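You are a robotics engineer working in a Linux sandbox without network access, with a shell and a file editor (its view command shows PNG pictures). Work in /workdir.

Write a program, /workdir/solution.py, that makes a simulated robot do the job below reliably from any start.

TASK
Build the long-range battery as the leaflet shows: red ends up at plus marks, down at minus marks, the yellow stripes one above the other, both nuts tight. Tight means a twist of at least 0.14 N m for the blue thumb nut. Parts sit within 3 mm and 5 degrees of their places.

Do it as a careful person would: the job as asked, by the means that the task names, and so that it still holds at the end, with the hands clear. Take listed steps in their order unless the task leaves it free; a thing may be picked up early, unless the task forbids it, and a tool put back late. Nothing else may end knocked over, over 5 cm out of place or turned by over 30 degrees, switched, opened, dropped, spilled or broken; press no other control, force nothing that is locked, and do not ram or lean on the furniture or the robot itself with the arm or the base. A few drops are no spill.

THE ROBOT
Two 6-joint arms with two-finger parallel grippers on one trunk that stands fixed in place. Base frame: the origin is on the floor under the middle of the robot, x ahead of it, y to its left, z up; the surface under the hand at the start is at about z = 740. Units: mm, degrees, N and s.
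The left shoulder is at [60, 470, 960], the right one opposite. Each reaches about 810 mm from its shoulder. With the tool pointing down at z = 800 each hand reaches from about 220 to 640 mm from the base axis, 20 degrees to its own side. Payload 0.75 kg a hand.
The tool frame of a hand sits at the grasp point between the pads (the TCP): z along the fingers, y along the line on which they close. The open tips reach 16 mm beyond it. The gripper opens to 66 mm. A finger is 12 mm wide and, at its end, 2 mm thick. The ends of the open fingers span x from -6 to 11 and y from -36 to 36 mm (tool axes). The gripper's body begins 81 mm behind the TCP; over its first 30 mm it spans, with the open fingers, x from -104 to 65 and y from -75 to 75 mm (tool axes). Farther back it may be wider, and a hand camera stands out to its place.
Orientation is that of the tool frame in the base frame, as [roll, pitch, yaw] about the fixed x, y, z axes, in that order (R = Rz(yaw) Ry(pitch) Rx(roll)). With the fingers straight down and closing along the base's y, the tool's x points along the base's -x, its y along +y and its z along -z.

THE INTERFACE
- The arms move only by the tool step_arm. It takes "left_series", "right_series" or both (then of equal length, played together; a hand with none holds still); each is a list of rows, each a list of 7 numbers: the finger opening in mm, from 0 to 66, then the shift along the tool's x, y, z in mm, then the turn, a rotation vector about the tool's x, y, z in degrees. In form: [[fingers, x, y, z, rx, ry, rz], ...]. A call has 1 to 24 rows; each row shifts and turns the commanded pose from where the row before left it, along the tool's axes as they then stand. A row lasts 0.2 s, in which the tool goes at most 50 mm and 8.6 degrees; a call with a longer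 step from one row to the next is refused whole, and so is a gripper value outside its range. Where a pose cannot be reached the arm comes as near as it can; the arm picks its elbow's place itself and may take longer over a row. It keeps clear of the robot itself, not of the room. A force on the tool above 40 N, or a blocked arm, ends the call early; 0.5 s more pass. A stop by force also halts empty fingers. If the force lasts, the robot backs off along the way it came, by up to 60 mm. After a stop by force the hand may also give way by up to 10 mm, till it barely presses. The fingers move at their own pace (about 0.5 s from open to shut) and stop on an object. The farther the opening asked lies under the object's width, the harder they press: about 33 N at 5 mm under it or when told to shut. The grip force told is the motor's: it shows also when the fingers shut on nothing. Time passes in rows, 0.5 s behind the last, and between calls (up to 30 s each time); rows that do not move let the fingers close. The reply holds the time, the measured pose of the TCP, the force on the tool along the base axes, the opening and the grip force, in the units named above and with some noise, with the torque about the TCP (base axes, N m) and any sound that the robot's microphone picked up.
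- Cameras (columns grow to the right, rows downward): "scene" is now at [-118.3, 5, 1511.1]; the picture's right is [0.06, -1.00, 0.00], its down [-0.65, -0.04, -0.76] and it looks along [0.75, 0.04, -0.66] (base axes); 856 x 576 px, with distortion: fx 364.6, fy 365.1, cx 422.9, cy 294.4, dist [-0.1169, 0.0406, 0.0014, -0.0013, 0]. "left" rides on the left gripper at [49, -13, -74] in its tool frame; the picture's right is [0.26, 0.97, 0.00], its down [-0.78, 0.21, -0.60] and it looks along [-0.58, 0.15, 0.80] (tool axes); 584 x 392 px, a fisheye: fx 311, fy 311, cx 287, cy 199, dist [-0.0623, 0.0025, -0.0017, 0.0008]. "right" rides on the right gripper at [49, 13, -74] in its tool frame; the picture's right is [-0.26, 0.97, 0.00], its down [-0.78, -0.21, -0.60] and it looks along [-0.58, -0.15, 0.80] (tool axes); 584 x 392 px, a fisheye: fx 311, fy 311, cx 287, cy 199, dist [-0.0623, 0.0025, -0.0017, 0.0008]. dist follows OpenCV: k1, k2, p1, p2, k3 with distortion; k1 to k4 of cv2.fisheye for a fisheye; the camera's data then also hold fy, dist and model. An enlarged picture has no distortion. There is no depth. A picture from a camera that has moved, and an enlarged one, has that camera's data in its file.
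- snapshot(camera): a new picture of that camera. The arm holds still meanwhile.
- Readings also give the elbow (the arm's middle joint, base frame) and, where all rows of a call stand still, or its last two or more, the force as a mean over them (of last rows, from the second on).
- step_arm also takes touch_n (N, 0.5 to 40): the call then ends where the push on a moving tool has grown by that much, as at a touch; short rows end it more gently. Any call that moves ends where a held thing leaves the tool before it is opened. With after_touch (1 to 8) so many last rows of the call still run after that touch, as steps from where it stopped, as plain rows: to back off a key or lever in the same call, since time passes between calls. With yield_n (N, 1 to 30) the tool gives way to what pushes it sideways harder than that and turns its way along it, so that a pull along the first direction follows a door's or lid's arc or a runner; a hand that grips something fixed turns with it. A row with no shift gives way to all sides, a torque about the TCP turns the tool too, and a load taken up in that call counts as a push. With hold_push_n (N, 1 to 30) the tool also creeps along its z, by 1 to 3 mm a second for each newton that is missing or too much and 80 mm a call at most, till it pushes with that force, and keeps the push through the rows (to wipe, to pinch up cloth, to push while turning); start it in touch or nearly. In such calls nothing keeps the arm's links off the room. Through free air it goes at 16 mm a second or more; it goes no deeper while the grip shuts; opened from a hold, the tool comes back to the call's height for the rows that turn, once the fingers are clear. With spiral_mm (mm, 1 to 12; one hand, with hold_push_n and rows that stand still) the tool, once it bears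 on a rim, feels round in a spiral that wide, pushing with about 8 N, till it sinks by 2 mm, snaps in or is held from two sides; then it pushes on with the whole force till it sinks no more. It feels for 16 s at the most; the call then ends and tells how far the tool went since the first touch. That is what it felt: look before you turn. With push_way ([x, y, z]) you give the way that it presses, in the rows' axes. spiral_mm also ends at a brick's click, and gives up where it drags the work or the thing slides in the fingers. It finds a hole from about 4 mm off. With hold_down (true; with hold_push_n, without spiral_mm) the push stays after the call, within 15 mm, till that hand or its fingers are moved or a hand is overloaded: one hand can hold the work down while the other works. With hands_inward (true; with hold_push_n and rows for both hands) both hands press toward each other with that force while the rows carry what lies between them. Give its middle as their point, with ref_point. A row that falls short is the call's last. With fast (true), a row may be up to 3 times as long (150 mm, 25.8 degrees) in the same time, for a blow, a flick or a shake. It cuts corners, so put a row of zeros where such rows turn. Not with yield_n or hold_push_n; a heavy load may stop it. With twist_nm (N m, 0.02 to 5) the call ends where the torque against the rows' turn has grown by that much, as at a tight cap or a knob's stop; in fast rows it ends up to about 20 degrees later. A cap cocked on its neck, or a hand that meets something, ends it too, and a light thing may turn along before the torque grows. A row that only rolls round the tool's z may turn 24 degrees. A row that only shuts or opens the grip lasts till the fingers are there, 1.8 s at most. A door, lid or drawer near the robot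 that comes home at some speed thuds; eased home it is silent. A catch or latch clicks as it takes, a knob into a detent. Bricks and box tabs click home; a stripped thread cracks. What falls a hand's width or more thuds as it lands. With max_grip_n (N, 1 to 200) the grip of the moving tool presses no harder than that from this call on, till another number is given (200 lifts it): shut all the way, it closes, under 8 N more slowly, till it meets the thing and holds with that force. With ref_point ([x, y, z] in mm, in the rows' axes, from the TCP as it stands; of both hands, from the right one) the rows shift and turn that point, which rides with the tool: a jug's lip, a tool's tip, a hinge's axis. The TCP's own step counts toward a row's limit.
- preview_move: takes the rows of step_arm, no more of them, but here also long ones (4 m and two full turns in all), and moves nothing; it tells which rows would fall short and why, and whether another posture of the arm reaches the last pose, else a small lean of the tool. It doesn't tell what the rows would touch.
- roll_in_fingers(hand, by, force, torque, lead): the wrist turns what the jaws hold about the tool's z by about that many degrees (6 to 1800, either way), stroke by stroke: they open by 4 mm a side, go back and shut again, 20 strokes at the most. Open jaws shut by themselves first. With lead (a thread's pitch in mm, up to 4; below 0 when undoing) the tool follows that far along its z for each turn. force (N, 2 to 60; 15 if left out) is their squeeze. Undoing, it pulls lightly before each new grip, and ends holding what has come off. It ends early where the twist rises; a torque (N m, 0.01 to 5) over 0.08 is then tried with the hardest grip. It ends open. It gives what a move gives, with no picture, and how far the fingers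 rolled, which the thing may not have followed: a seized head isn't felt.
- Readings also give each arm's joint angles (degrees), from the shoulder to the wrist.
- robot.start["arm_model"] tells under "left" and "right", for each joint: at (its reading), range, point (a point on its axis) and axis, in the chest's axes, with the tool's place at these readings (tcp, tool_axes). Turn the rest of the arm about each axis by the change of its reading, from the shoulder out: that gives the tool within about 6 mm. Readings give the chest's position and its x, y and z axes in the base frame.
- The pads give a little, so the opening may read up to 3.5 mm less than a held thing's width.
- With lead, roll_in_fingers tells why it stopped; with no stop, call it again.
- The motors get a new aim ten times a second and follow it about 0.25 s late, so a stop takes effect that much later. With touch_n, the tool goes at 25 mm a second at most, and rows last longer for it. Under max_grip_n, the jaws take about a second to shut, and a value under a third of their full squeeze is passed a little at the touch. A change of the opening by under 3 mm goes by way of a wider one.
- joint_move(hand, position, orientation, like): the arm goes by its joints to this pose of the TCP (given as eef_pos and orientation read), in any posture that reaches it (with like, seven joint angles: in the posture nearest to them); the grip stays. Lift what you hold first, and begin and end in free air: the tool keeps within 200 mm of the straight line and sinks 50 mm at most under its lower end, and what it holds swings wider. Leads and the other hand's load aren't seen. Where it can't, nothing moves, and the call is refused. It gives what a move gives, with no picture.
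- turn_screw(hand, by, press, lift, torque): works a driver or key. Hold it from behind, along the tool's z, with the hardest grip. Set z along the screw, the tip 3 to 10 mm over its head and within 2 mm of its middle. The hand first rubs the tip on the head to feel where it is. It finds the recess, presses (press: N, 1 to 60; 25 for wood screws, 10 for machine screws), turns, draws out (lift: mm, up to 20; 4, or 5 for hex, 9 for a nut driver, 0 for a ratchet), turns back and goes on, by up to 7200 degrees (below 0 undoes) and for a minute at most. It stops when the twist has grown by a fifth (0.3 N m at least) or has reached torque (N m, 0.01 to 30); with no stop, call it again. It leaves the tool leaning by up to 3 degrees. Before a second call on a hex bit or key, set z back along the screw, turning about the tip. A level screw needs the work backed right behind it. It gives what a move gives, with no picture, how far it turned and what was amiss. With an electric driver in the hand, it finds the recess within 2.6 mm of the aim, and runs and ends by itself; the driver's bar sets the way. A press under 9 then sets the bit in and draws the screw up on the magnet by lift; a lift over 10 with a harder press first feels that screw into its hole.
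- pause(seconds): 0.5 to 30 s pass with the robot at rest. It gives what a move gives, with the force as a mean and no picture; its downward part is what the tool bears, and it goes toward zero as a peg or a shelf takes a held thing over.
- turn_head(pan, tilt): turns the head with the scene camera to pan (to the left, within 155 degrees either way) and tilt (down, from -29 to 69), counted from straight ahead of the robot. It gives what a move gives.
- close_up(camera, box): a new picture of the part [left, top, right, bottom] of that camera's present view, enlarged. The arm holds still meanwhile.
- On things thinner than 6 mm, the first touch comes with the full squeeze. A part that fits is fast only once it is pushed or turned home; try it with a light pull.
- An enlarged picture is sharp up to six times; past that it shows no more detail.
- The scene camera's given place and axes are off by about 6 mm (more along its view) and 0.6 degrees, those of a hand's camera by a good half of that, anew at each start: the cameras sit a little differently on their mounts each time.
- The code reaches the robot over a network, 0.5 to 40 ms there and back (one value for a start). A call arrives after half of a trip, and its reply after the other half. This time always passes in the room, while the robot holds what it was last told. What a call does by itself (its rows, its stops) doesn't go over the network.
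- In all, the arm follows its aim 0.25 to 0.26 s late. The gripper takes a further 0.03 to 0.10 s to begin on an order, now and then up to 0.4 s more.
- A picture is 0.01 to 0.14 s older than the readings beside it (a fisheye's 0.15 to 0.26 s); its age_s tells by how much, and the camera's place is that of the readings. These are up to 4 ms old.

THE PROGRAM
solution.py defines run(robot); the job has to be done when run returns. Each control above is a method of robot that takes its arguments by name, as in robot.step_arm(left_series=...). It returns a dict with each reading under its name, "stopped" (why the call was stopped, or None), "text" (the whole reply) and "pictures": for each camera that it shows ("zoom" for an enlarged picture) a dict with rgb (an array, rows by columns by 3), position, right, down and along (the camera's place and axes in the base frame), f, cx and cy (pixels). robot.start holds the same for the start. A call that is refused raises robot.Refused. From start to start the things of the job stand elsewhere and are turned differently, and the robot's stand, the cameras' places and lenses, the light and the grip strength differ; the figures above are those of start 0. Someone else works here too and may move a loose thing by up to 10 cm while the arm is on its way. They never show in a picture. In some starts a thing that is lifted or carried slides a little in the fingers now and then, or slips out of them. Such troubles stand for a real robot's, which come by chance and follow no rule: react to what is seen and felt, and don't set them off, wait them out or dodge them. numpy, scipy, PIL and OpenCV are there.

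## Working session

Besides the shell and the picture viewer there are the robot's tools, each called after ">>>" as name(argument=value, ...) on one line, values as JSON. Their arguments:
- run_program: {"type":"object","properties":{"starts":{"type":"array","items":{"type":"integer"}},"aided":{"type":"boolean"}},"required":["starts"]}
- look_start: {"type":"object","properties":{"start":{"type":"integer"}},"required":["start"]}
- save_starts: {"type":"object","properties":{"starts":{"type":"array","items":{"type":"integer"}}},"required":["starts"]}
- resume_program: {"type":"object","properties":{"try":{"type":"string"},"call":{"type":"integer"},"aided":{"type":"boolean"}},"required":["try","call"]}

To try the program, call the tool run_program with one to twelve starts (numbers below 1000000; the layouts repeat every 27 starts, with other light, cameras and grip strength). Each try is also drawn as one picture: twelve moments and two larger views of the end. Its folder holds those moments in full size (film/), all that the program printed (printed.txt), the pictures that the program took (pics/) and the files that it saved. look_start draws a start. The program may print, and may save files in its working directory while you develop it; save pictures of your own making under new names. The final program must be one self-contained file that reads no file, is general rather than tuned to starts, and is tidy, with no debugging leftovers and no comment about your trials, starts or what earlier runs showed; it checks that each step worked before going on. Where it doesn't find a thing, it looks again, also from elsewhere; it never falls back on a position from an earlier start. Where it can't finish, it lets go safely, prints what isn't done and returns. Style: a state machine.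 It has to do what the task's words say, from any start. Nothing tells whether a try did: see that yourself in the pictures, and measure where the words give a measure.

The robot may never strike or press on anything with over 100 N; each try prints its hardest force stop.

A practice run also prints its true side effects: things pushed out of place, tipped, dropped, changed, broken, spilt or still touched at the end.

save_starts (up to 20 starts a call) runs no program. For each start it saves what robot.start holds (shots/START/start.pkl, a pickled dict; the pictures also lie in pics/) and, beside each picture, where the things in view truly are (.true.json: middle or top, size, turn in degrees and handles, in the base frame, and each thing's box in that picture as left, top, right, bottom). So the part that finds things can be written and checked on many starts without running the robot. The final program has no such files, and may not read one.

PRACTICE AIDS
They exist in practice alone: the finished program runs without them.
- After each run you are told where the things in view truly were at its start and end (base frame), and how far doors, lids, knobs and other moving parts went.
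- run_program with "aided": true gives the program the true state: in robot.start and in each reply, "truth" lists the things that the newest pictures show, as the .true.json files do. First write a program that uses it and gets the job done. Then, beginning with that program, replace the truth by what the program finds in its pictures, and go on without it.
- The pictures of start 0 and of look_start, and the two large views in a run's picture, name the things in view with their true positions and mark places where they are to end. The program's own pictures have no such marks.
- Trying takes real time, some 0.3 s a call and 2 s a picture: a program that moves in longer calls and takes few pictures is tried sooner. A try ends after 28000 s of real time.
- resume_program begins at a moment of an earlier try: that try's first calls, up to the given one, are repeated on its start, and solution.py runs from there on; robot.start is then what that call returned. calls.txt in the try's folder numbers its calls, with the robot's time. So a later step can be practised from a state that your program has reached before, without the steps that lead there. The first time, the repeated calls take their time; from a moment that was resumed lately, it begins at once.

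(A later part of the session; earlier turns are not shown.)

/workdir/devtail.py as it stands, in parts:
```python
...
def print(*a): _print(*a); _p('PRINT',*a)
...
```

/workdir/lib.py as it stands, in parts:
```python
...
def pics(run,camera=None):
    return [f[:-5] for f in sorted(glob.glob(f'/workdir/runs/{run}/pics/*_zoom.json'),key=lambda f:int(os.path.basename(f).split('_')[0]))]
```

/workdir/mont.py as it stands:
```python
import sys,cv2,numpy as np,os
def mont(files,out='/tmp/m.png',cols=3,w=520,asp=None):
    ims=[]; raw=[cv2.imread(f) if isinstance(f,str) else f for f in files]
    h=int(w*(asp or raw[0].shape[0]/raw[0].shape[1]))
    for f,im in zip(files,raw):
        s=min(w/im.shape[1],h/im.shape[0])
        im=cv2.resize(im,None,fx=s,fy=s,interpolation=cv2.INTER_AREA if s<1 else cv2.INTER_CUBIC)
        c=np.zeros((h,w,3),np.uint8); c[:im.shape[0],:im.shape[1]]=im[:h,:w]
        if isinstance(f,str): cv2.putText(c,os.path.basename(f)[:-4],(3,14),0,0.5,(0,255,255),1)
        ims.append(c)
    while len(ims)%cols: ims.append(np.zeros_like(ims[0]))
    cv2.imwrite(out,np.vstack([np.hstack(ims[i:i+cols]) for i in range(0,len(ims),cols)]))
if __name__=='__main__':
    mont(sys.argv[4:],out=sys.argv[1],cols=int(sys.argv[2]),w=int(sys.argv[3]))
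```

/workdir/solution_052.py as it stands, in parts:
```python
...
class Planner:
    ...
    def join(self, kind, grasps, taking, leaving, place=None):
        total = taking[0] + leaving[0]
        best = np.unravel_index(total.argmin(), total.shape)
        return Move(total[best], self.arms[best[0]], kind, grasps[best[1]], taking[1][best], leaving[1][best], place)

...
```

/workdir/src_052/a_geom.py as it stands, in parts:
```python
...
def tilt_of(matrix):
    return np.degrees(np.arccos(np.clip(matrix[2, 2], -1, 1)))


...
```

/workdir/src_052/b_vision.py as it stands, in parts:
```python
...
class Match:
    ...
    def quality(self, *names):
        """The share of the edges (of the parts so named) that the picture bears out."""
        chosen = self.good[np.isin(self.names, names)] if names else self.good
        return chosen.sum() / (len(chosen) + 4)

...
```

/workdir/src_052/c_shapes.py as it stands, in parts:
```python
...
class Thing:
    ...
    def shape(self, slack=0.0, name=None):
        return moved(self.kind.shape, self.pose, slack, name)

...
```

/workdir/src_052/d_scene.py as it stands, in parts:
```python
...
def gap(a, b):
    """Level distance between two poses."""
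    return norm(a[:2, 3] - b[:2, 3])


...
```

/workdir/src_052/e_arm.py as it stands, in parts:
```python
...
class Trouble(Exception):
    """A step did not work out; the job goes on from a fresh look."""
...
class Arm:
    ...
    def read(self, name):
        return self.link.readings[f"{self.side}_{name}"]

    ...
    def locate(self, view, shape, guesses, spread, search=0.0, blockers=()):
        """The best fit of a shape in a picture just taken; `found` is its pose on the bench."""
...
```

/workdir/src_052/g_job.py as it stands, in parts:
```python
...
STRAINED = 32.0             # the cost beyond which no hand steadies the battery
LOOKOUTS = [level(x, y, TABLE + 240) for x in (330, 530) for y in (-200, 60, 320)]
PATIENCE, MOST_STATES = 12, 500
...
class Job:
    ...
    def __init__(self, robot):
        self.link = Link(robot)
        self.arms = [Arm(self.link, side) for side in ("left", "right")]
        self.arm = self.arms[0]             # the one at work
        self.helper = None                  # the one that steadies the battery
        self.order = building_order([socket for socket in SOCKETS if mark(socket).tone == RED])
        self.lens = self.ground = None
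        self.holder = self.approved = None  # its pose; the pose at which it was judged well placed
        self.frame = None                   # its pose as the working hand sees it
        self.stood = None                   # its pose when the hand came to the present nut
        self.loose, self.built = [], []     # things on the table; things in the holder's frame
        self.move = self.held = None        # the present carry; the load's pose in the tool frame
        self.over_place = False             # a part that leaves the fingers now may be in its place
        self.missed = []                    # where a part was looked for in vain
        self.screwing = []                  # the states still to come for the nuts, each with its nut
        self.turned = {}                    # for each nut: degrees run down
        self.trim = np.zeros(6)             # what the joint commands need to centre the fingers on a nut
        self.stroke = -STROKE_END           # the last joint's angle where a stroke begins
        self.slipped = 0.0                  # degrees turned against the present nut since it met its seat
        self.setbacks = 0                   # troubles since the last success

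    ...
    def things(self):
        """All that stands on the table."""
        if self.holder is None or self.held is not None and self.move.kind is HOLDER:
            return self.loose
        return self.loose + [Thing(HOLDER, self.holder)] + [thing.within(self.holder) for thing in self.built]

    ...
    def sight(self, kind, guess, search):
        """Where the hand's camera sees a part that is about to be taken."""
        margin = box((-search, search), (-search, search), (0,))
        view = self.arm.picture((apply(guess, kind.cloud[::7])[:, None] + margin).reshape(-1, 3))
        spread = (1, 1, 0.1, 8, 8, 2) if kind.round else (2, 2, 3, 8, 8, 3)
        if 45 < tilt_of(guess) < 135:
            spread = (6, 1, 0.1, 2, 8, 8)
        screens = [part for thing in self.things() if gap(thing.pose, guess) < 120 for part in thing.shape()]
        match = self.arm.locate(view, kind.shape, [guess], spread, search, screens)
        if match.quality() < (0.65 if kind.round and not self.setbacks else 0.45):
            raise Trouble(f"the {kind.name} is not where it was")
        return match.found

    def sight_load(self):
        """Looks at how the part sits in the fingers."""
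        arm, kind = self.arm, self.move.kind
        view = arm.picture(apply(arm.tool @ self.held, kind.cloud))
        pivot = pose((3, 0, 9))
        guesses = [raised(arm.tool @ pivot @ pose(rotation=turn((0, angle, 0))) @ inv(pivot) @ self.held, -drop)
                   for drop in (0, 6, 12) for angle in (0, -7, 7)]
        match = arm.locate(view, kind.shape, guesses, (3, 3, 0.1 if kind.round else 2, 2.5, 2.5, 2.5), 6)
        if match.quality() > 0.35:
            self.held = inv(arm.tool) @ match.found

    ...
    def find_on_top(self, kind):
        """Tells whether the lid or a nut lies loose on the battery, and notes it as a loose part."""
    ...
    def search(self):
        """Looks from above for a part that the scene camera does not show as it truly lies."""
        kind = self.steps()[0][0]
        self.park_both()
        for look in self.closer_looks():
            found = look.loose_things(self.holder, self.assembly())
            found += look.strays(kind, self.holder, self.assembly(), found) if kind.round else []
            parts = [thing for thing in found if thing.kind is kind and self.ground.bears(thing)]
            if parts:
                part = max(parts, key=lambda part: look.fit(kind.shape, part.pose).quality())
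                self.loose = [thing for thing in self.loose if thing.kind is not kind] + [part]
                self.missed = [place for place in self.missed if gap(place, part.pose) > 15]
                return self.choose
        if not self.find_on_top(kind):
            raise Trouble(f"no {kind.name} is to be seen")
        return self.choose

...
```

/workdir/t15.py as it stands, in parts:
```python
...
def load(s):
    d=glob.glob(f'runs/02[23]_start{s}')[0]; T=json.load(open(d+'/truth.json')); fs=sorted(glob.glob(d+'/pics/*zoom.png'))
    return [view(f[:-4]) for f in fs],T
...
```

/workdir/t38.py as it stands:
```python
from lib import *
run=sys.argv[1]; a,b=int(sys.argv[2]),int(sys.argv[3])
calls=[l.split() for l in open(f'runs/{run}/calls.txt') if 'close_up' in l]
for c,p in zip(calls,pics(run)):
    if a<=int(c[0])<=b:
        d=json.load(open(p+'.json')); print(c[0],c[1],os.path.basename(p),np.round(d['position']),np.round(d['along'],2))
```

View /tmp/m.png

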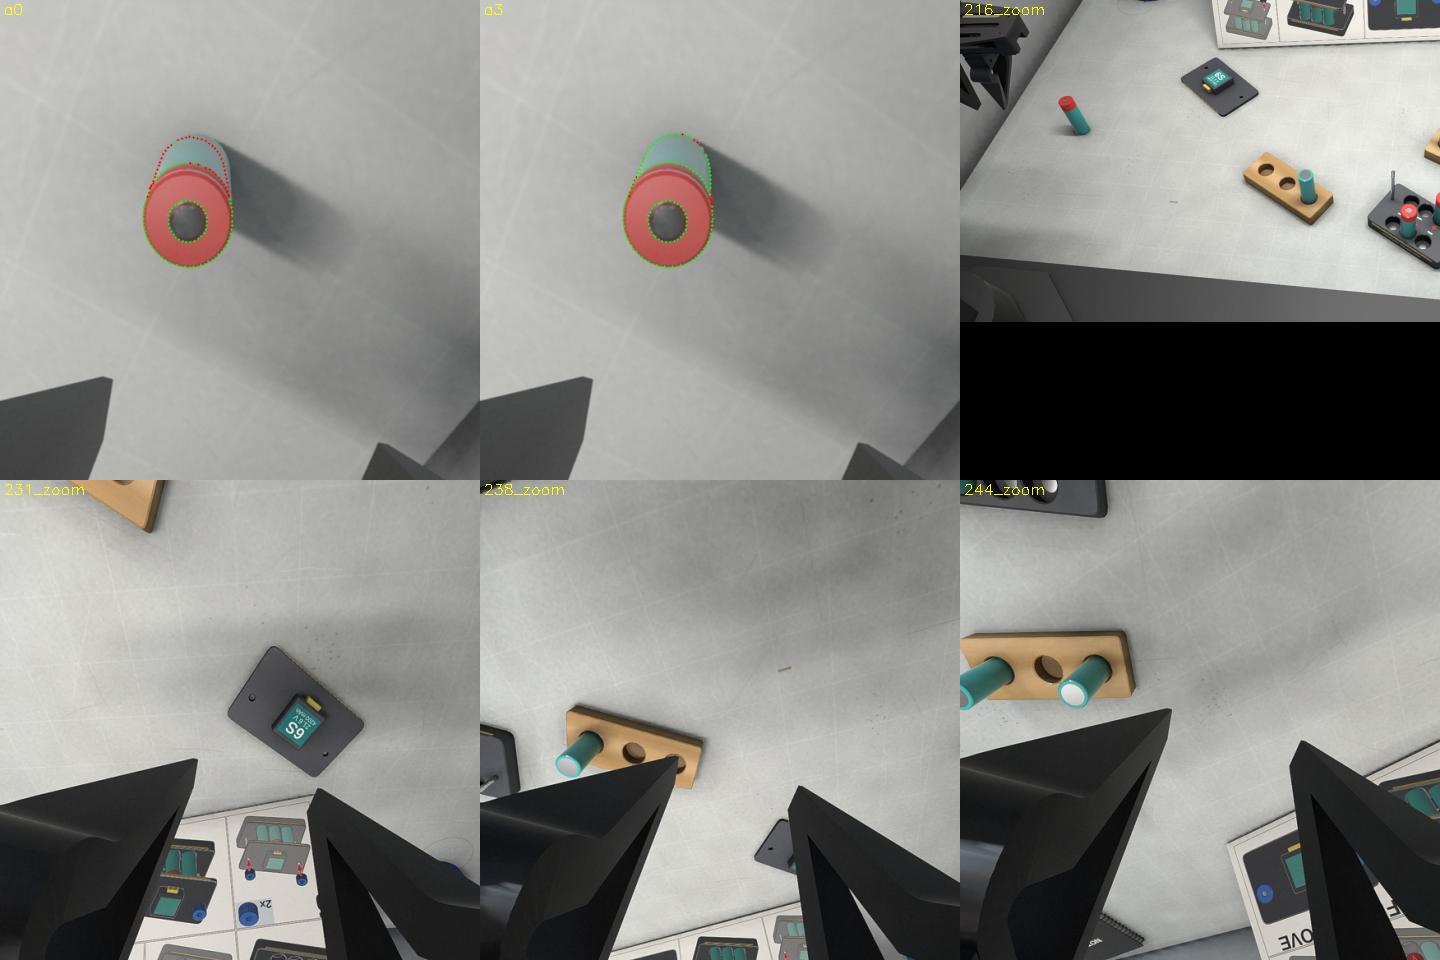

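```bash
cd /workdir; python3 - <<'E'
p='src/g_job.py'; s=open(p).read()
old=s[s.index("        spread = (1, 1, 0.1, 8, 8, 2) if kind.round else (2, 2, 3, 8, 8, 3)"):s.index("    def sight_load(self):")]
new='''        spread = (1, 1, 0.1, 8, 8, 2) if kind.round else (2, 2, 3, 8, 8, 3)
        if 45 < tilt_of(guess) < 135:
            spread = (6, 1, 0.1, 2, 8, 8)
        screens = [part for thing in self.things() if gap(thing.pose, guess) < 120 for part in thing.shape()]
        for leeway in (0, (3, 3, 0, 6, 6, 6)):      # far from the holder the arm's errors are less well known
            match = self.arm.locate(view, kind.shape, [guess], np.maximum(spread, leeway), search, screens)
            if match.quality() >= (0.65 if kind.round and not self.setbacks else 0.45):
                return match.found
        raise Trouble(f"the {kind.name} is not where it was")

'''
s=s.replace(old,new)
s=s.replace("for x in (330, 530) for y in (-200, 60, 320)]","for x in (330, 530) for y in (-280, -20, 240, 480)]")
s=s.replace('''        if not self.find_on_top(kind):
            raise Trouble(f"no {kind.name} is to be seen")''','''        self.missed = []
        if not self.find_on_top(kind):
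            raise Trouble(f"no {kind.name} is to be seen")''')
open(p,'w').write(s)
E
grep -n "missed" src/g_job.py; python3 t38.py 052_start32 640 1190 | awk '{print $1,$2,$3,$4,$5,$6,$7}' | tr '\n' ';' | cut -c1-7000
```

```text
43:        self.missed = []                    # where a part was looked for in vain
225:            self.loose, self.missed = self.loose + [Thing(kind, max(matches, key=Match.merit).found)], []
269:                self.missed = [place for place in self.missed if gap(place, part.pose) > 15]
271:        self.missed = []
292:                     if thing.kind is kind and all(gap(place, thing.pose) > 15 for place in self.missed)]
299:                self.missed.append(move.source)
342:        self.missed.append(move.source)
357:        self.missed.pop()
641 869.1 690_zoom [371. 27. 966.] [-0.49;645 873.1 694_zoom [372. 25. 924.] [-0.47;649 876.5 698_zoom [371. 26. 924.] [-0.47;656 889.5 705_zoom [370. 24. 912.] [-0.49;663 906.0 713_zoom [369. 24. 913.] [-0.49;670 920.3 720_zoom [368. 23. 912.] [-0.49;677 936.2 727_zoom [366. 23. 912.] [-0.49;684 952.2 735_zoom [366. 24. 914.] [-0.49;689 956.6 740_zoom [365. 22. 911.] [-0.49;696 973.6 747_zoom [364. 22. 912.] [-0.5;701 977.7 752_zoom [363. 19. 911.] [-0.5;706 981.9 757_zoom [363. 21. 914.] [-0.49;714 997.2 766_zoom [-129. 8. 1495.] [;715 997.2 767_zoom [-129. 8. 1495.] [;720 1008.4 772_zoom [219. -85. 978.] [;723 1011.6 775_zoom [220. -84. 916.] [;737 1026.8 789_zoom [265. -2. 958.] [;742 1031.9 794_zoom [265. -4. 916.] [;747 1036.4 799_zoom [265. -4. 914.] [;752 1040.8 804_zoom [265. -4. 914.] [;757 1045.9 809_zoom [317. 43. 919.] [-0.01;762 1051.0 815_zoom [265. -3. 914.] [;767 1055.5 820_zoom [266. -2. 913.] [;771 1059.5 824_zoom [282. 32. 915.] [;774 1062.1 827_zoom [319. 45. 917.] [-0.01;779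 1067.2 832_zoom [268. -1. 913.] [;783 1071.2 836_zoom [283. 34. 915.] [;786 1073.9 839_zoom [320. 46. 918.] [-0.01;791 1078.9 844_zoom [268. 0. 913.] [;795 1083.0 848_zoom [285. 34. 915.] [;798 1085.6 851_zoom [322. 46. 918.] [-0.03;803 1090.8 856_zoom [269. 1. 913.] [;807 1094.8 860_zoom [286. 34. 915.] [;810 1097.7 863_zoom [323. 47. 918.] [-0.03;815 1102.9 868_zoom [270. 1. 913.] [;819 1106.9 873_zoom [287. 35. 915.] [;822 1109.5 876_zoom [323. 47. 918.] [-0.03;827 1114.7 881_zoom [270. 3. 913.] [;831 1118.7 885_zoom [289. 37. 915.] [;834 1121.2 888_zoom [326. 47. 917.] [-0.05;839 1126.2 893_zoom [272. 8. 913.] [;843 1130.0 897_zoom [292. 39. 915.] [;846 1132.5 900_zoom [330. 47. 917.] [-0.09;851 1137.6 905_zoom [272. 8. 914.] [;856 1141.8 910_zoom [273. 6. 915.] [;860 1145.8 914_zoom [294. 39. 917.] [;863 1148.3 917_zoom [331. 45. 919.] [-0.09;868 1154.4 922_zoom [341. -46. 908.] [-0.19;873 1158.5 927_zoom [341. -45. 908.] [-0.19;878 1162.9 932_zoom [341. -45. 910.] [-0.2;882 1166.6 937_zoom [307. -43. 909.] [;894 1191.7 949_zoom [-129. 8. 1495.] [;895 1191.7 950_zoom [-129. 8. 1495.] [;900 1202.8 955_zoom [210. -74. 975.] [;903 1205.7 958_zoom [210. -72. 920.] [;917 1221.2 972_zoom [265. 13. 960.] [;922 1226.1 978_zoom [263. 10. 912.] [;926 1229.9 982_zoom [281. 42. 915.] [;929 1232.5 985_zoom [319. 52. 917.] [-0.05;934 1237.4 990_zoom [263. 10. 917.] [;939 1241.5 995_zoom [265. 10. 915.] [;943 1245.2 999_zoom [285. 43. 917.] [;946 1247.7 1002_zoom [322. 50. 919.] [-0.07;951 1252.6 1007_zoom [268. 15. 916.] [;956 1257.0 1012_zoom [269. 15. 914.] [;960 1260.7 1016_zoom [291. 45. 916.] [;963 1263.1 1019_zoom [330. 50. 918.] [-0.13;968 1268.0 1024_zoom [271. 15. 913.] [;972 1271.9 1028_zoom [294. 45. 916.] [;975 1274.3 1031_zoom [332. 49. 917.] [-0.13;986 1298.3 1043_zoom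 [-129. 8. 1495.] [;987 1298.3 1044_zoom [-129. 8. 1495.] [;991 1307.6 1048_zoom [414. -8. 961.] [-0.27;994 1311.0 1051_zoom [412. -7. 873.] [-0.29;1009 1331.2 1066_zoom [ 343. -111. 956.];1014 1336.1 1071_zoom [ 342. -111. 912.];1019 1340.6 1076_zoom [ 342. -110. 913.];1024 1345.0 1081_zoom [ 342. -109. 915.];1029 1349.5 1086_zoom [ 340. -108. 915.];1033 1353.6 1090_zoom [ 312. -134. 916.];1036 1356.3 1093_zoom [ 272. -133. 914.];1041 1361.6 1098_zoom [ 336. -110. 915.];1045 1365.6 1103_zoom [ 306. -134. 916.];1048 1368.4 1106_zoom [ 267. -133. 915.];1053 1373.6 1111_zoom [ 332. -112. 916.];1057 1377.6 1115_zoom [ 301. -135. 916.];1060 1380.2 1118_zoom [ 262. -132. 915.];1065 1385.4 1123_zoom [ 329. -112. 916.];1069 1389.4 1127_zoom [ 299. -135. 917.];1072 1392.1 1130_zoom [ 261. -130. 915.];1077 1397.5 1135_zoom [ 328. -113. 916.];1081 1401.5 1139_zoom [ 296. -136. 916.];1084 1404.3 1142_zoom [ 258. -131. 914.];1089 1409.6 1147_zoom [ 326. -113. 916.];1093 1413.6 1151_zoom [ 294. -136. 917.];1096 1416.3 1154_zoom [ 256. -131. 915.];1101 1421.8 1159_zoom [ 322. -114. 917.];1105 1425.8 1163_zoom [ 289. -135. 917.];1108 1428.5 1166_zoom [ 252. -129. 915.];1113 1433.7 1171_zoom [ 319. -115. 916.];1117 1437.7 1176_zoom [ 287. -136. 917.];1120 1440.4 1179_zoom [ 249. -129. 915.];1125 1446.2 1184_zoom [319. -66. 913.] [-0.5;1129 1450.2 1188_zoom [ 322. -103. 916.];1132 1452.9 1191_zoom [ 297. -133. 917.];1137 1458.0 1196_zoom [317. -66. 912.] [-0.49;1141 1462.0 1200_zoom [ 319. -103. 916.];1144 1464.7 1203_zoom [ 293. -133. 916.];1149 1469.9 1208_zoom [313. -67. 912.] [-0.49;1154 1474.3 1213_zoom [312. -68. 914.] [-0.49;1159 1478.7 1218_zoom [314. -69. 915.] [-0.48;1163 1482.9 1222_zoom [ 318. -107. 918.];1166 1485.7 1225_zoom [ 293. -138. 918.];1177 1508.2 1236_zoom [-129. 8.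 1495.] [;1178 1508.2 1237_zoom [-129. 8. 1495.] [;1182 1515.5 1242_zoom [ 226. -166. 939.];
```

View /workdir/runs/052_start32/film.png

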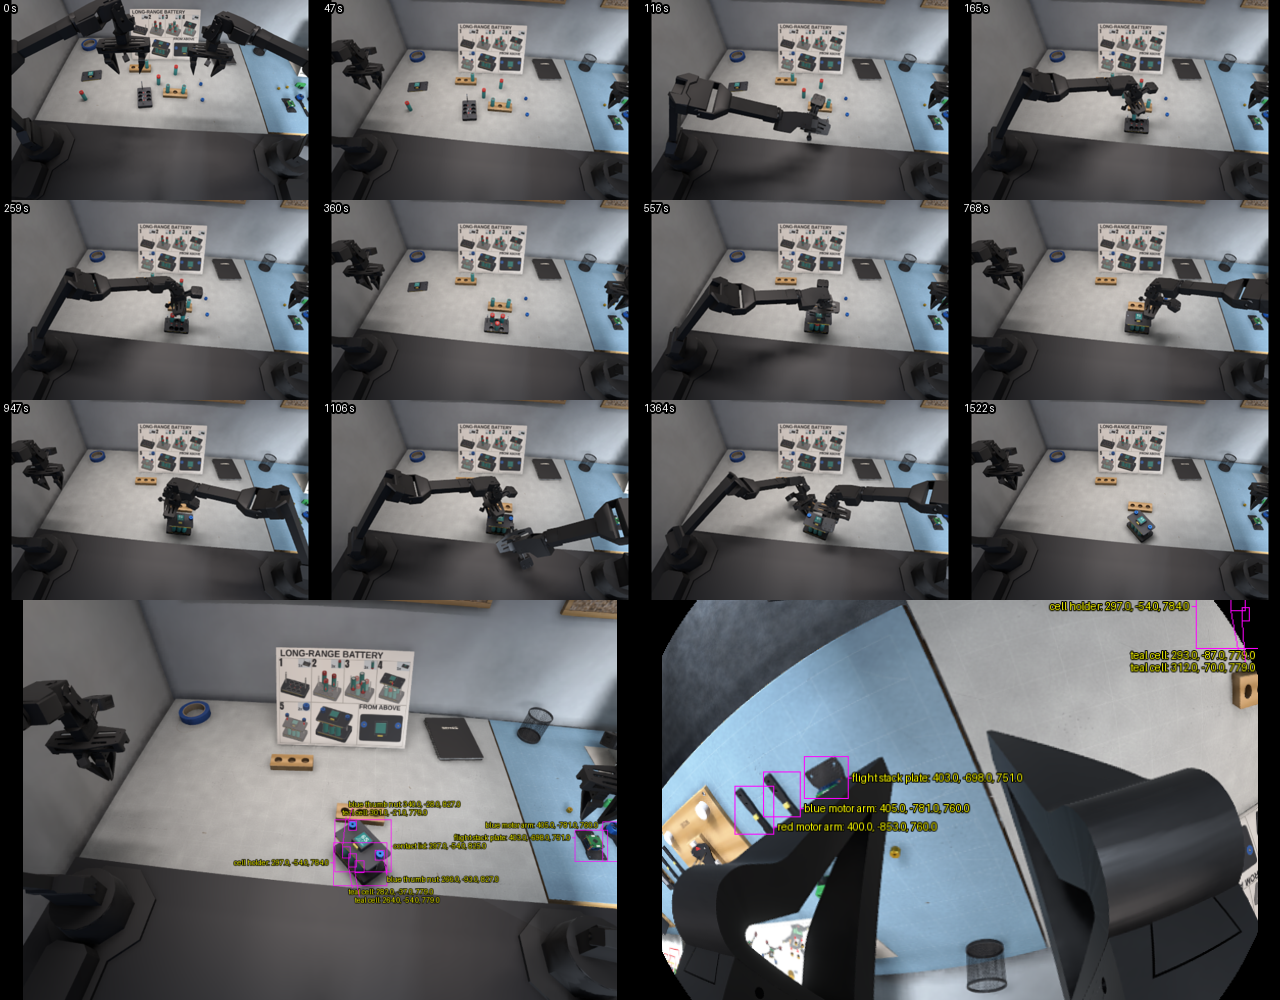

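```bash
cd /workdir; grep -l "roll_in_fingers\|max_grip" *.py old/* src*/* 2>/dev/null; grep -l roll_in runs/*/calls.txt | head -20; grep -n "roll_in_fingers\|max_grip" x*.py old/*.py 2>/dev/null | cut -c1-220 | head -20; cat > t40.py <<'E'
import pickle,glob,numpy as np
seen={}
for f in sorted(glob.glob('runs/*/log.pkl')):
    fo=open(f,'rb'); d={'left':[],'right':[]}
    while True:
        try: n,name,kw,r=pickle.load(fo)
        except Exception: break
        for s in d:
            k=kw.get(s+'_series')
            if k and k[-1][0]==0 and 15<r.get(s+'_grip_width',0)<23: d[s].append(r[s+'_finger_force'])
    st=int(f.split('start')[1].split('/')[0])
    for s in d:
        if d[s]: seen.setdefault(st,{})[s]=round(float(np.median(d[s])),1)
for k in sorted(seen): print(k,seen[k])
E
python3 t40.py
```

```text
x2.py
x3.py
runs/015_start5/calls.txt
runs/016_start5/calls.txt
x2.py:45:    r=self.link.call('roll_in_fingers',hand=a.side,by=90,force=60,torque=0.4,lead=0.8); _p(r['text'][:600]); _truth(self,'rolled')
x3.py:40:    r=self.link.call('roll_in_fingers',hand=a.side,by=90,force=60,torque=0.4,lead=0.8); _p(r['text'][:900]); _truth(self,'rolled')
0 {'left': 33.0, 'right': 33.0}
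1 {'left': 26.0, 'right': 26.0}
2 {'left': 33.0, 'right': 33.0}
3 {'left': 26.0, 'right': 26.0}
4 {'left': 20.9, 'right': 21.0}
5 {'left': 32.0, 'right': 32.0}
6 {'left': 33.1, 'right': 33.0}
7 {'left': 29.1, 'right': 29.0}
8 {'left': 26.0, 'right': 26.0}
9 {'left': 33.0, 'right': 33.0}
10 {'left': 33.0, 'right': 33.0}
11 {'left': 23.9, 'right': 24.0}
12 {'left': 32.9, 'right': 33.0}
13 {'left': 33.0, 'right': 32.9}
14 {'left': 33.0, 'right': 33.0}
15 {'left': 28.0, 'right': 28.0}
16 {'left': 33.0, 'right': 32.9}
21 {'left': 25.9, 'right': 26.1}
22 {'left': 27.1, 'right': 27.0}
```

```bash
cd /workdir; grep -h -i -A3 "roll" runs/015_start5/dev.txt runs/016_start5/dev.txt runs/015_start5/printed.txt | cut -c1-700 | head -30; python3 - <<'E'
import pickle
for run in ('015_start5','016_start5'):
    try: fo=open(f'runs/{run}/log.pkl','rb')
    except Exception as e: print(e); continue
    while True:
        try: n,name,kw,r=pickle.load(fo)
        except Exception: break
        if name=='roll_in_fingers': print(run,kw,r['text'][:1500])
E
cat x3.py | tail -22
```

```text
['stopped', 'text', 't', 'left_eef_pos', 'left_orientation', 'left_wrist_force', 'left_mean force', 'left_moment', 'left_grip_width', 'left_finger_force', 'left_joint angles', 'left_elbow', 'right_eef_pos', 'right_orientation', 'right_wrist_force', 'right_mean force', 'right_moment', 'right_grip_width', 'right_finger_force', 'right_joint angles', 'right_elbow', 'chest position', 'chest axes', 'head pan, tilt', 'fingers rolled', 'strokes', 'truth', 'pictures']
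[ 1.77 -0.98] [ 0.02 -5.39 82.95]
 # 26 t 418.2 [441.11 130.7  839.  ] F [-3.0, 2.5, 1.0] M [-0.1, -0.01, 0.01] g 4.1 16.8 e [   0.63    0.94    0.16   -0.43   -0.97 -158.24] the grip shut on nothing
[{'name': 'blue thumb nut', 'centre': [573.0, 177.0, 749.0], 'size': [19.0, 19.0, 14.0], 'yaw': -5.0, 'tilt': 90, 'foot_top_z': [736.0, 762.0]}, {'name': 'blue thumb nut', 'centre': [514.0, -199.0, 747.0], 'size': [19.0, 19.0, 14.0], 'yaw': 101.0, 'tilt': 0, 'foot_top_z': [740.0, 754.0]}] [{'name': 'cell holder', 'centre': [396.0, 114.0, 784.0], 'size': [122.0, 76.0, 87.0], 'yaw': 9.0, 'tilt': 0, 'foot_top_z': [740.0, 827.0]}]
--
['stopped', 'text', 't', 'left_eef_pos', 'left_orientation', 'left_wrist_force', 'left_mean force', 'left_moment', 'left_grip_width', 'left_finger_force', 'left_joint angles', 'left_elbow', 'right_eef_pos', 'right_orientation', 'right_wrist_force', 'right_mean force', 'right_moment', 'right_grip_width', 'right_finger_force', 'right_joint angles', 'right_elbow', 'chest position', 'chest axes', 'head pan, tilt', 'fingers rolled', 'strokes', 'truth', 'pictures']
[-1.01 -0.66] [ 3.74 -7.69 87.28]
 # 28 t 461.0 [445.79 128.1  843.36] F [3.0, -2.1, 2.4] M [0.02, 0.07, -0.01] g 0.0 25.2 e [ 0.6   0.33  2.2  -0.72 -2.26 12.92] the grip shut on nothing
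[{'name': 'blue thumb nut', 'centre': [573.0, 177.0, 749.0], 'size': [19.0, 19.0, 14.0], 'yaw': -5.0, 'tilt': 90, 'foot_top_z': [736.0, 762.0]}, {'name': 'blue thumb nut', 'centre': [514.0, -199.0, 747.0], 'size': [19.0, 19.0, 14.0], 'yaw': 101.0, 'tilt': 0, 'foot_top_z': [740.0, 754.0]}] [{'name': 'cell holder', 'centre': [397.0, 114.0, 784.0], 'size': [122.0, 76.0, 87.0], 'yaw': 8.0, 'tilt': 0, 'foot_top_z': [740.0, 827.0]}]
--
['stopped', 'text', 't', 'left_eef_pos', 'left_orientation', 'left_wrist_force', 'left_mean force', 'left_moment', 'left_grip_width', 'left_finger_force', 'left_joint angles', 'left_elbow', 'right_eef_pos', 'right_orientation', 'right_wrist_force', 'right_mean force', 'right_moment', 'right_grip_width', 'right_finger_force', 'right_joint angles', 'right_elbow', 'chest position', 'chest axes', 'head pan, tilt', 'fingers rolled', 'strokes', 'truth', 'pictures']
[-1.01 -0.66] [ 3.74 -7.69 87.28]
 # 30 t 463.1 [445.79 128.1  843.36] F [2.1, -2.1, 2.0] M [0.02, 0.01, 0.0] g 0.0 25.5 e [ 0.6   0.33  2.2  -0.72 -2.26 12.92] the jaws are shut, and hold nothing
[{'name': 'blue thumb nut', 'centre': [573.0, 177.0, 749.0], 'size': [19.0, 19.0, 14.0], 'yaw': -5.0, 'tilt': 90, 'foot_top_z': [736.0, 762.0]}, {'name': 'blue thumb nut', 'centre': [514.0, -199.0, 747.0], 'size': [19.0, 19.0, 14.0], 'yaw': 101.0, 'tilt': 0, 'foot_top_z': [740.0, 754.0]}] [{'name': 'cell holder', 'centre': [397.0, 114.0, 784.0], 'size': [122.0, 76.0, 87.0], 'yaw': 8.0, 'tilt': 0, 'foot_top_z': [740.0, 827.0]}]
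    global NUT_GRIP_HEIGHT,FIRM_GRIP
    a=self.arm; A,B=self.screwing[0][1],self.screwing[1][1]
    _truth(self,'begin')
    _strokes(self,4,'A')
    self.leave_nut(); self.reach_nut()
    _strokes(self,4,'B')
    self.screwing.append((self.tighten,A)); self.leave_nut(); self.reach_nut()
    _strokes(self,2,'A')
    NUT_GRIP_HEIGHT=83
    _strokes(self,2,'A deep')
    self.regrip(); _truth(self,'start undo')
    a.grip(34); a.spin(-50); a.grip(0)
    for k in range(18):
        a.spin(a.command[5]-6,4.5); _truth(self,'back')
    for k in range(24):
        a.spin(a.command[5]+6,4.5); _truth(self,'fw')
    _look(self)
    self.regrip(); _truth(self,'start roll')
    r=self.link.call('roll_in_fingers',hand=a.side,by=90,force=60,torque=0.4,lead=0.8); _p(r['text'][:900]); _truth(self,'rolled')
    return None
Job.tighten=_tighten
Job.recover=lambda s:Nonegrep: runs/015_start5/dev.txt: No such file or directory
grep: runs/016_start5/dev.txt: No such file or directory
```

```bash
cd /workdir; grep -n "fast" x*.py | cut -c1-200; for i in 6 7 8 9; do echo "== x$i"; cat x$i.py | cut -c1-200 | tail -32; done
```

```text
x2.py:28:    self.regrip(); _truth(self,'start fast')
x2.py:30:        a.spin(a.command[5]+50,51,fast=True); _truth(self,'fw')
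x7.py:18:    for name,step,fast,count in (('slow',8,0,3),('brisk',23.5,0,4),('fast',25,1,2),('fast48',48,1,3),('fast70',70,1,3)):
x7.py:21:            try: arm.spin(140-STROKE_END,step,**({'fast':True} if fast else {}))
== x6
def _truth(job,tag):
    a=job.arm; mz=a.read('moment')[2]; F=a.read('wrist_force')
    r=job.link.call('close_up',camera=job.arm.side,box=[230,200,390,240])
    th=r['truth']; th=th['things'] if isinstance(th,dict) and 'things' in th else th
    if isinstance(th,dict): th=[t for v in th.values() for t in (v['things'] if isinstance(v,dict) else v)]
    h=[t for t in th if t['name']=='cell holder'][0]; l=[t for t in th if t['name']=='contact lid'][0]
    ns=sorted([t for t in th if t['name']=='blue thumb nut'],key=lambda t:(inv(level(*h['centre'][:2],0,h['yaw']))@np.r_[t['centre'],1])[0])
    if not hasattr(job,'h0'): job.h0=h; _p(ns)
    _p(tag,f"j6 {a.joints[5]:.0f} err {a.command[5]-a.joints[5]:.2f} Mz",mz,'g',a.read('grip_width'),a.read('finger_force'),f"H",h['centre'][:2],h['yaw'],'lid t',l['tilt'],'rel',[round(wrap(n['yaw']-h
    return h['yaw']
def _tighten(s):
    arm=s.arm
    for lev in (0.04,0.06,0.08,0.10,0.12,0.14,0.16,0.18):
        for k in range(6):
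            s.regrip(); 
            free=arm.spin(FIRM_STROKE-STROKE_END,8,twist_nm=lev)
            _truth(s,f'LEVEL {lev} free {free}')
            if not free: break
            if k>=2 and lev>0.07: break
    s.release_nut()
    return None
Job.tighten=_tighten
== x7
def _truth(job,tag):
    a=job.arm; mz=a.read('moment')[2]; F=a.read('wrist_force')
    r=job.link.call('close_up',camera=job.arm.side,box=[230,200,390,240])
    th=r['truth']; th=th['things'] if isinstance(th,dict) and 'things' in th else th
    if isinstance(th,dict): th=[t for v in th.values() for t in (v['things'] if isinstance(v,dict) else v)]
    h=[t for t in th if t['name']=='cell holder'][0]; l=[t for t in th if t['name']=='contact lid'][0]
    ns=sorted([t for t in th if t['name']=='blue thumb nut'],key=lambda t:(inv(level(*h['centre'][:2],0,h['yaw']))@np.r_[t['centre'],1])[0])
    if not hasattr(job,'h0'): job.h0=h; _p(ns)
    _p(tag,f"j6 {a.joints[5]:.0f} err {a.command[5]-a.joints[5]:.2f} Mz",mz,'g',a.read('grip_width'),a.read('finger_force'),f"H",h['centre'][:2],h['yaw'],'lid t',l['tilt'],'rel',[round(wrap(n['yaw']-h
    return h['yaw']

def _regrip(s):
    for _ in range(3):
        try: return s.regrip()
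        except Trouble as t: _p('trouble',t)
def _tighten(s):
    arm=s.arm
    for name,step,fast,count in (('slow',8,0,3),('brisk',23.5,0,4),('fast',25,1,2),('fast48',48,1,3),('fast70',70,1,3)):
        for k in range(count):
            _regrip(s)
            try: arm.spin(140-STROKE_END,step,**({'fast':True} if fast else {}))
            except Trouble as t: _p('trouble',t); arm.command=arm.joints; break
            _truth(s,f'KIND {name}')
    s.release_nut()
    return None
Job.tighten=_tighten
== x8
def _truth(job,tag):
    a=job.arm; mz=a.read('moment')[2]; F=a.read('wrist_force')
    r=job.link.call('close_up',camera=job.arm.side,box=[230,200,390,240])
    th=r['truth']; th=th['things'] if isinstance(th,dict) and 'things' in th else th
    if isinstance(th,dict): th=[t for v in th.values() for t in (v['things'] if isinstance(v,dict) else v)]
    h=[t for t in th if t['name']=='cell holder'][0]; l=[t for t in th if t['name']=='contact lid'][0]
    ns=sorted([t for t in th if t['name']=='blue thumb nut'],key=lambda t:(inv(level(*h['centre'][:2],0,h['yaw']))@np.r_[t['centre'],1])[0])
    if not hasattr(job,'h0'): job.h0=h; _p(ns)
    _p(tag,f"j6 {a.joints[5]:.0f} err {a.command[5]-a.joints[5]:.2f} Mz",mz,'g',a.read('grip_width'),a.read('finger_force'),f"H",h['centre'][:2],h['yaw'],'lid t',l['tilt'],'rel',[round(wrap(n['yaw']-h
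    return h['yaw']
_regrip0=Job.regrip
def _regrip(s):
    if s.arm.opening==0: _truth(s,'END')
    _regrip0(s)
Job.regrip=_regrip
_leave0=Job.leave_nut
def _leave(s):
    _truth(s,'LEAVE'); return _leave0(s)
Job.leave_nut=_leave
Job.survey=lambda s:None
== x9
    th=r['truth']; th=th['things'] if isinstance(th,dict) and 'things' in th else th
    if isinstance(th,dict): th=[t for v in th.values() for t in (v['things'] if isinstance(v,dict) else v)]
    try:
        h=[t for t in th if t['name'] in('cell holder','contact lid')][0]
        ns=sorted([t for t in th if t['name']=='blue thumb nut'],key=lambda t:norm(np.array(t['centre'][:2])-a.tool[:2,3]))
        rel=round(wrap(ns[0]['yaw']-h['yaw']),1)
        _p(tag,f"j6 {a.joints[5]:.1f} err {a.command[5]-a.joints[5]:.2f} Mz",mz,'g',a.read('grip_width'),a.read('finger_force'),h['name'][:4],h['centre'][:2],h['yaw'],'rel',rel,ns[0]['centre'][2],'hel
        return rel
    except Exception as e: _p(tag,'no truth',e)
_tighten0=Job.tighten; _first=[True]
_survey0=Job.survey
def survey(s):
    if _first[0]:
        _first[0]=False; s.screwing=[(s.tighten,n) for n in s.turned]
    return _survey0(s)
Job.survey=survey
def tighten(s):
    arm=s.arm
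    s.release_nut(); arm.spin(min(arm.command[5], STROKE_END - 96))
    _p('FRICTION',np.mean([arm.twist(8) for _ in range(8)]))
    _truth(s,'BEGIN')
    for cycle in range(2):
        s.regrip(); s.release_nut(); arm.spin(s.stroke+FIRM_STROKE); arm.grip(0)
        for k in range(4): arm.twist(-24); _truth(s,'UNDO')
        for stroke in range(2):
            s.regrip()
            while arm.command[5]+9<s.stroke+FIRM_STROKE:
                arm.twist(9); _truth(s,'T')
    return s.leave_nut()
Job.tighten=tighten
def _stop(s): _p('STOP'); return None
Job.recover=_stop
```

```bash
cd /workdir; cat > solution.py <<'E'
def run(robot):
    def show(tag, r): print(tag, r["left_grip_width"], r["left_finger_force"], r["stopped"], "|", r["text"][:160].replace("\n", " "))
    show("shut", robot.step_arm(left_series=[[0, 0, 0, 0, 0, 0, 0]] * 3))
    show("shut60", robot.step_arm(left_series=[[0, 0, 0, 0, 0, 0, 0]] * 6, max_grip_n=60))
    show("shut200", robot.step_arm(left_series=[[0, 0, 0, 0, 0, 0, 0]] * 6, max_grip_n=200))
    for force in (15, 30, 60):
        robot.step_arm(left_series=[[20, 0, 0, 0, 0, 0, 0]] * 3)
        show(f"roll{force}", robot.roll_in_fingers(hand="left", by=20, force=force, torque=0.3))
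E
```

```text
(no output)
```

>>> run_program(starts=[4], aided=true)

```text
start 4: the program ran to its end; ended at 16 s after 9 calls; force stops 0; side effects: none; picture: runs/053_start4/film.png
truly, at the start (base frame, mm): cell holder middle [580.0, 89.0, 784.0], turned -74.0 degrees; teal cell middle [377.0, -204.0, 775.0], turned 84.0 degrees; teal cell middle [432.0, -103.0, 780.0], turned -115.0 degrees; teal cell middle [471.0, 124.0, 775.0], turned -74.0 degrees; teal cell middle [468.0, -27.0, 780.0], turned -115.0 degrees; teal cell middle [452.0, 546.0, 775.0], turned -166.0 degrees; teal cell middle [349.0, 163.0, 780.0], turned -121.0 degrees; contact lid middle [568.0, 357.0, 751.0], turned -129.0 degrees; blue thumb nut middle [619.0, -108.0, 747.0], turned 96.0 degrees; blue thumb nut middle [357.0, -285.0, 747.0], turned 106.0 degrees; cell rack middle [450.0, -65.0, 750.0], turned -115.0 degrees; cell rack middle [371.0, 199.0, 750.0], turned -121.0 degrees
truly, at the end (base frame, mm): cell holder middle [580.0, 89.0, 784.0], turned -74.0 degrees; teal cell middle [377.0, -204.0, 775.0], turned 84.0 degrees; teal cell middle [432.0, -103.0, 780.0], turned -115.0 degrees; teal cell middle [471.0, 124.0, 775.0], turned -74.0 degrees; teal cell middle [468.0, -27.0, 780.0], turned -115.0 degrees; teal cell middle [452.0, 546.0, 775.0], turned -166.0 degrees; teal cell middle [349.0, 163.0, 780.0], turned -121.0 degrees; contact lid middle [568.0, 357.0, 751.0], turned -129.0 degrees; blue thumb nut middle [619.0, -108.0, 747.0], turned 96.0 degrees; blue thumb nut middle [357.0, -285.0, 747.0], turned 106.0 degrees; cell rack middle [450.0, -65.0, 750.0], turned -115.0 degrees; cell rack middle [371.0, 199.0, 750.0], turned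 -121.0 degrees
shut 0.0 16.7 None | t: 1.6 left_eef_pos: [307.0, 177.5, 1096.9] left_orientation: [179.1, -0.7, 179.9] left_wrist_force: [-0.4, 0.9, -0.2] left_mean force: [-0.51, 0.07, -0.49] lef
shut60 0.0 16.4 None | t: 3.3 left_eef_pos: [307.0, 177.5, 1096.9] left_orientation: [179.1, -0.7, 179.9] left_wrist_force: [0.0, -0.2, -0.1] left_mean force: [-0.75, 0.14, -0.33] lef
shut200 0.0 15.9 None | t: 5.0 left_eef_pos: [307.0, 177.5, 1096.9] left_orientation: [179.1, -0.7, 179.9] left_wrist_force: [-0.7, 0.3, -1.1] left_mean force: [-0.51, 0.3, -0.3] left_
roll15 0.0 0.0 the jaws are shut, and hold nothing | t: 8.7 left_eef_pos: [307.0, 177.5, 1096.9] left_orientation: [179.1, -0.8, 179.9] left_wrist_force: [-0.1, 0.2, -0.1] left_mean force: [-0.31, 0.28, -0.07] lef
roll30 0.0 16.4 the jaws are shut, and hold nothing | t: 12.1 left_eef_pos: [307.1, 177.6, 1096.9] left_orientation: [179.0, -0.8, 179.9] left_wrist_force: [-0.2, 0.3, -0.2] left_mean force: [-0.44, 0.15, -0.29] le
roll60 0.0 16.5 the jaws are shut, and hold nothing | t: 15.5 left_eef_pos: [307.1, 177.6, 1096.9] left_orientation: [179.0, -0.8, 179.9] left_wrist_force: [-0.3, 0.1, -0.7] left_mean force: [-0.53, 0.52, -0.3] lef
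```

```bash
cd /workdir; cp solution_052.py solution.py; cat > t41.py <<'E'
from lib import *
for run in sys.argv[1:]:
    calls=[l.split() for l in open(f'runs/{run}/calls.txt') if 'close_up' in l]
    groups=[[]]
    for c,p in zip(calls,pics(run)):
        d=json.load(open(p+'.json'))
        if d['position'][2]>1400:
            if groups[-1]: groups.append([])
        else: groups[-1].append((c[0],os.path.basename(p)[:-5],np.round(d['position']).astype(int)))
    print(run,' | '.join(f"{len(g)}:{g[-1][1]}@{g[0][2][0]},{g[0][2][1]}" for g in groups if g))
E
python3 t41.py 052_start28 052_start30 052_start34 052_start49 052_start35 052_start36 052_start32
```

```text
052_start28 2:009@255,481 | 6:049@451,101 | 11:118@279,162 | 7:160@525,170 | 12:234@268,24 | 7:277@430,175 | 7:316@303,36 | 10:367@329,-24 | 7:416@538,484 | 3:437@502,-264 | 12:524@448,102 | 3:549@550,-105 | 2:566@437,102 | 3:588@342,-4 | 13:689@291,98 | 49:911@359,-15 | 39:1086@372,188 | 1:1097@247,239
052_start30 2:009@255,481 | 6:050@454,115 | 17:156@281,75 | 7:198@360,263 | 8:253@456,178 | 8:298@353,-87 | 11:366@326,-158 | 8:414@479,266 | 2:428@645,435 | 3:450@649,417 | 7:495@300,252 | 13:585@424,-282 | 3:610@533,-189 | 2:629@456,-2 | 16:732@445,123 | 24:844@162,-59 | 9:904@328,-72 | 1:916@246,-109
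052_start34 2:009@256,480 | 6:053@248,190 | 16:171@267,39 | 8:226@410,291 | 12:296@271,-84 | 11:363@343,212 | 8:405@441,-155 | 8:446@416,-94 | 2:458@494,456 | 7:503@493,385 | 14:593@355,-294 | 11:681@556,-338 | 17:765@374,93 | 15:842@218,-98 | 1:858@229,77
052_start49 2:009@256,481 | 6:049@453,112 | 11:124@276,15 | 7:167@544,213 | 11:239@275,-82 | 7:280@311,221 | 8:325@422,-166 | 7:363@410,-101 | 9:426@528,512 | 2:438@518,-305 | 16:549@469,-288 | 3:574@555,-312 | 13:666@508,-336 | 20:762@376,93 | 8:814@211,-96 | 1:830@229,76
052_start35 2:009@255,481 | 6:050@522,196 | 10:116@255,0 | 11:179@265,-84 | 8:222@495,57 | 8:269@395,156 | 8:322@362,-53 | 7:365@385,-115 | 12:437@337,432 | 14:527@407,-339 | 3:552@600,-222 | 13:637@440,-315 | 34:795@192,-96 | 20:890@187,-77 | 6:939@290,-138 | 1:952@216,-176
052_start36 2:009@254,481 | 6:049@440,114 | 10:119@261,38 | 10:196@519,261 | 1:207@261,-46 | 11:278@263,-47 | 8:333@383,152 | 7:371@338,-154 | 7:421@354,-83 | 9:479@415,281 | 12:560@419,-211 | 14:657@529,-201 | 18:746@209,-82 | 13:817@205,-70 | 21:919@375,108 | 1:935@208,-137
052_start32 2:009@256,480 | 6:050@341,146 | 11:135@269,36 | 12:226@444,86 | 10:281@271,-82 | 7:320@388,-123 | 7:358@396,-59 | 7:396@542,148 | 15:476@481,433 | 11:566@298,-50 | 14:662@364,-226 | 15:757@470,-212 | 37:937@219,-85 | 17:1031@210,-74 | 41:1225@414,-8 | 1:1242@226,-166
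```

```bash
cd /workdir; cat > t42.py <<'E'
from lib import *
out=[]
for a in sys.argv[1:]:
    run,n,k=a.split(':'); P=pics('052_start'+run); i=[os.path.basename(p).split('_')[0] for p in P].index(n)
    for p in P[i-int(k)+1:i+1]:
        f=f'/tmp/s{run}_{os.path.basename(p)}.png'; cv2.imwrite(f,cv2.imread(p+'.png')); out.append(f)
os.system('python3 mont.py /tmp/m.png 5 320 '+' '.join(out))
E
python3 t42.py 28:566:2 30:428:2 30:629:2 34:458:2 49:438:2 36:207:1 35:795:3 36:746:3 32:476:3
```

```text
(no output)
```

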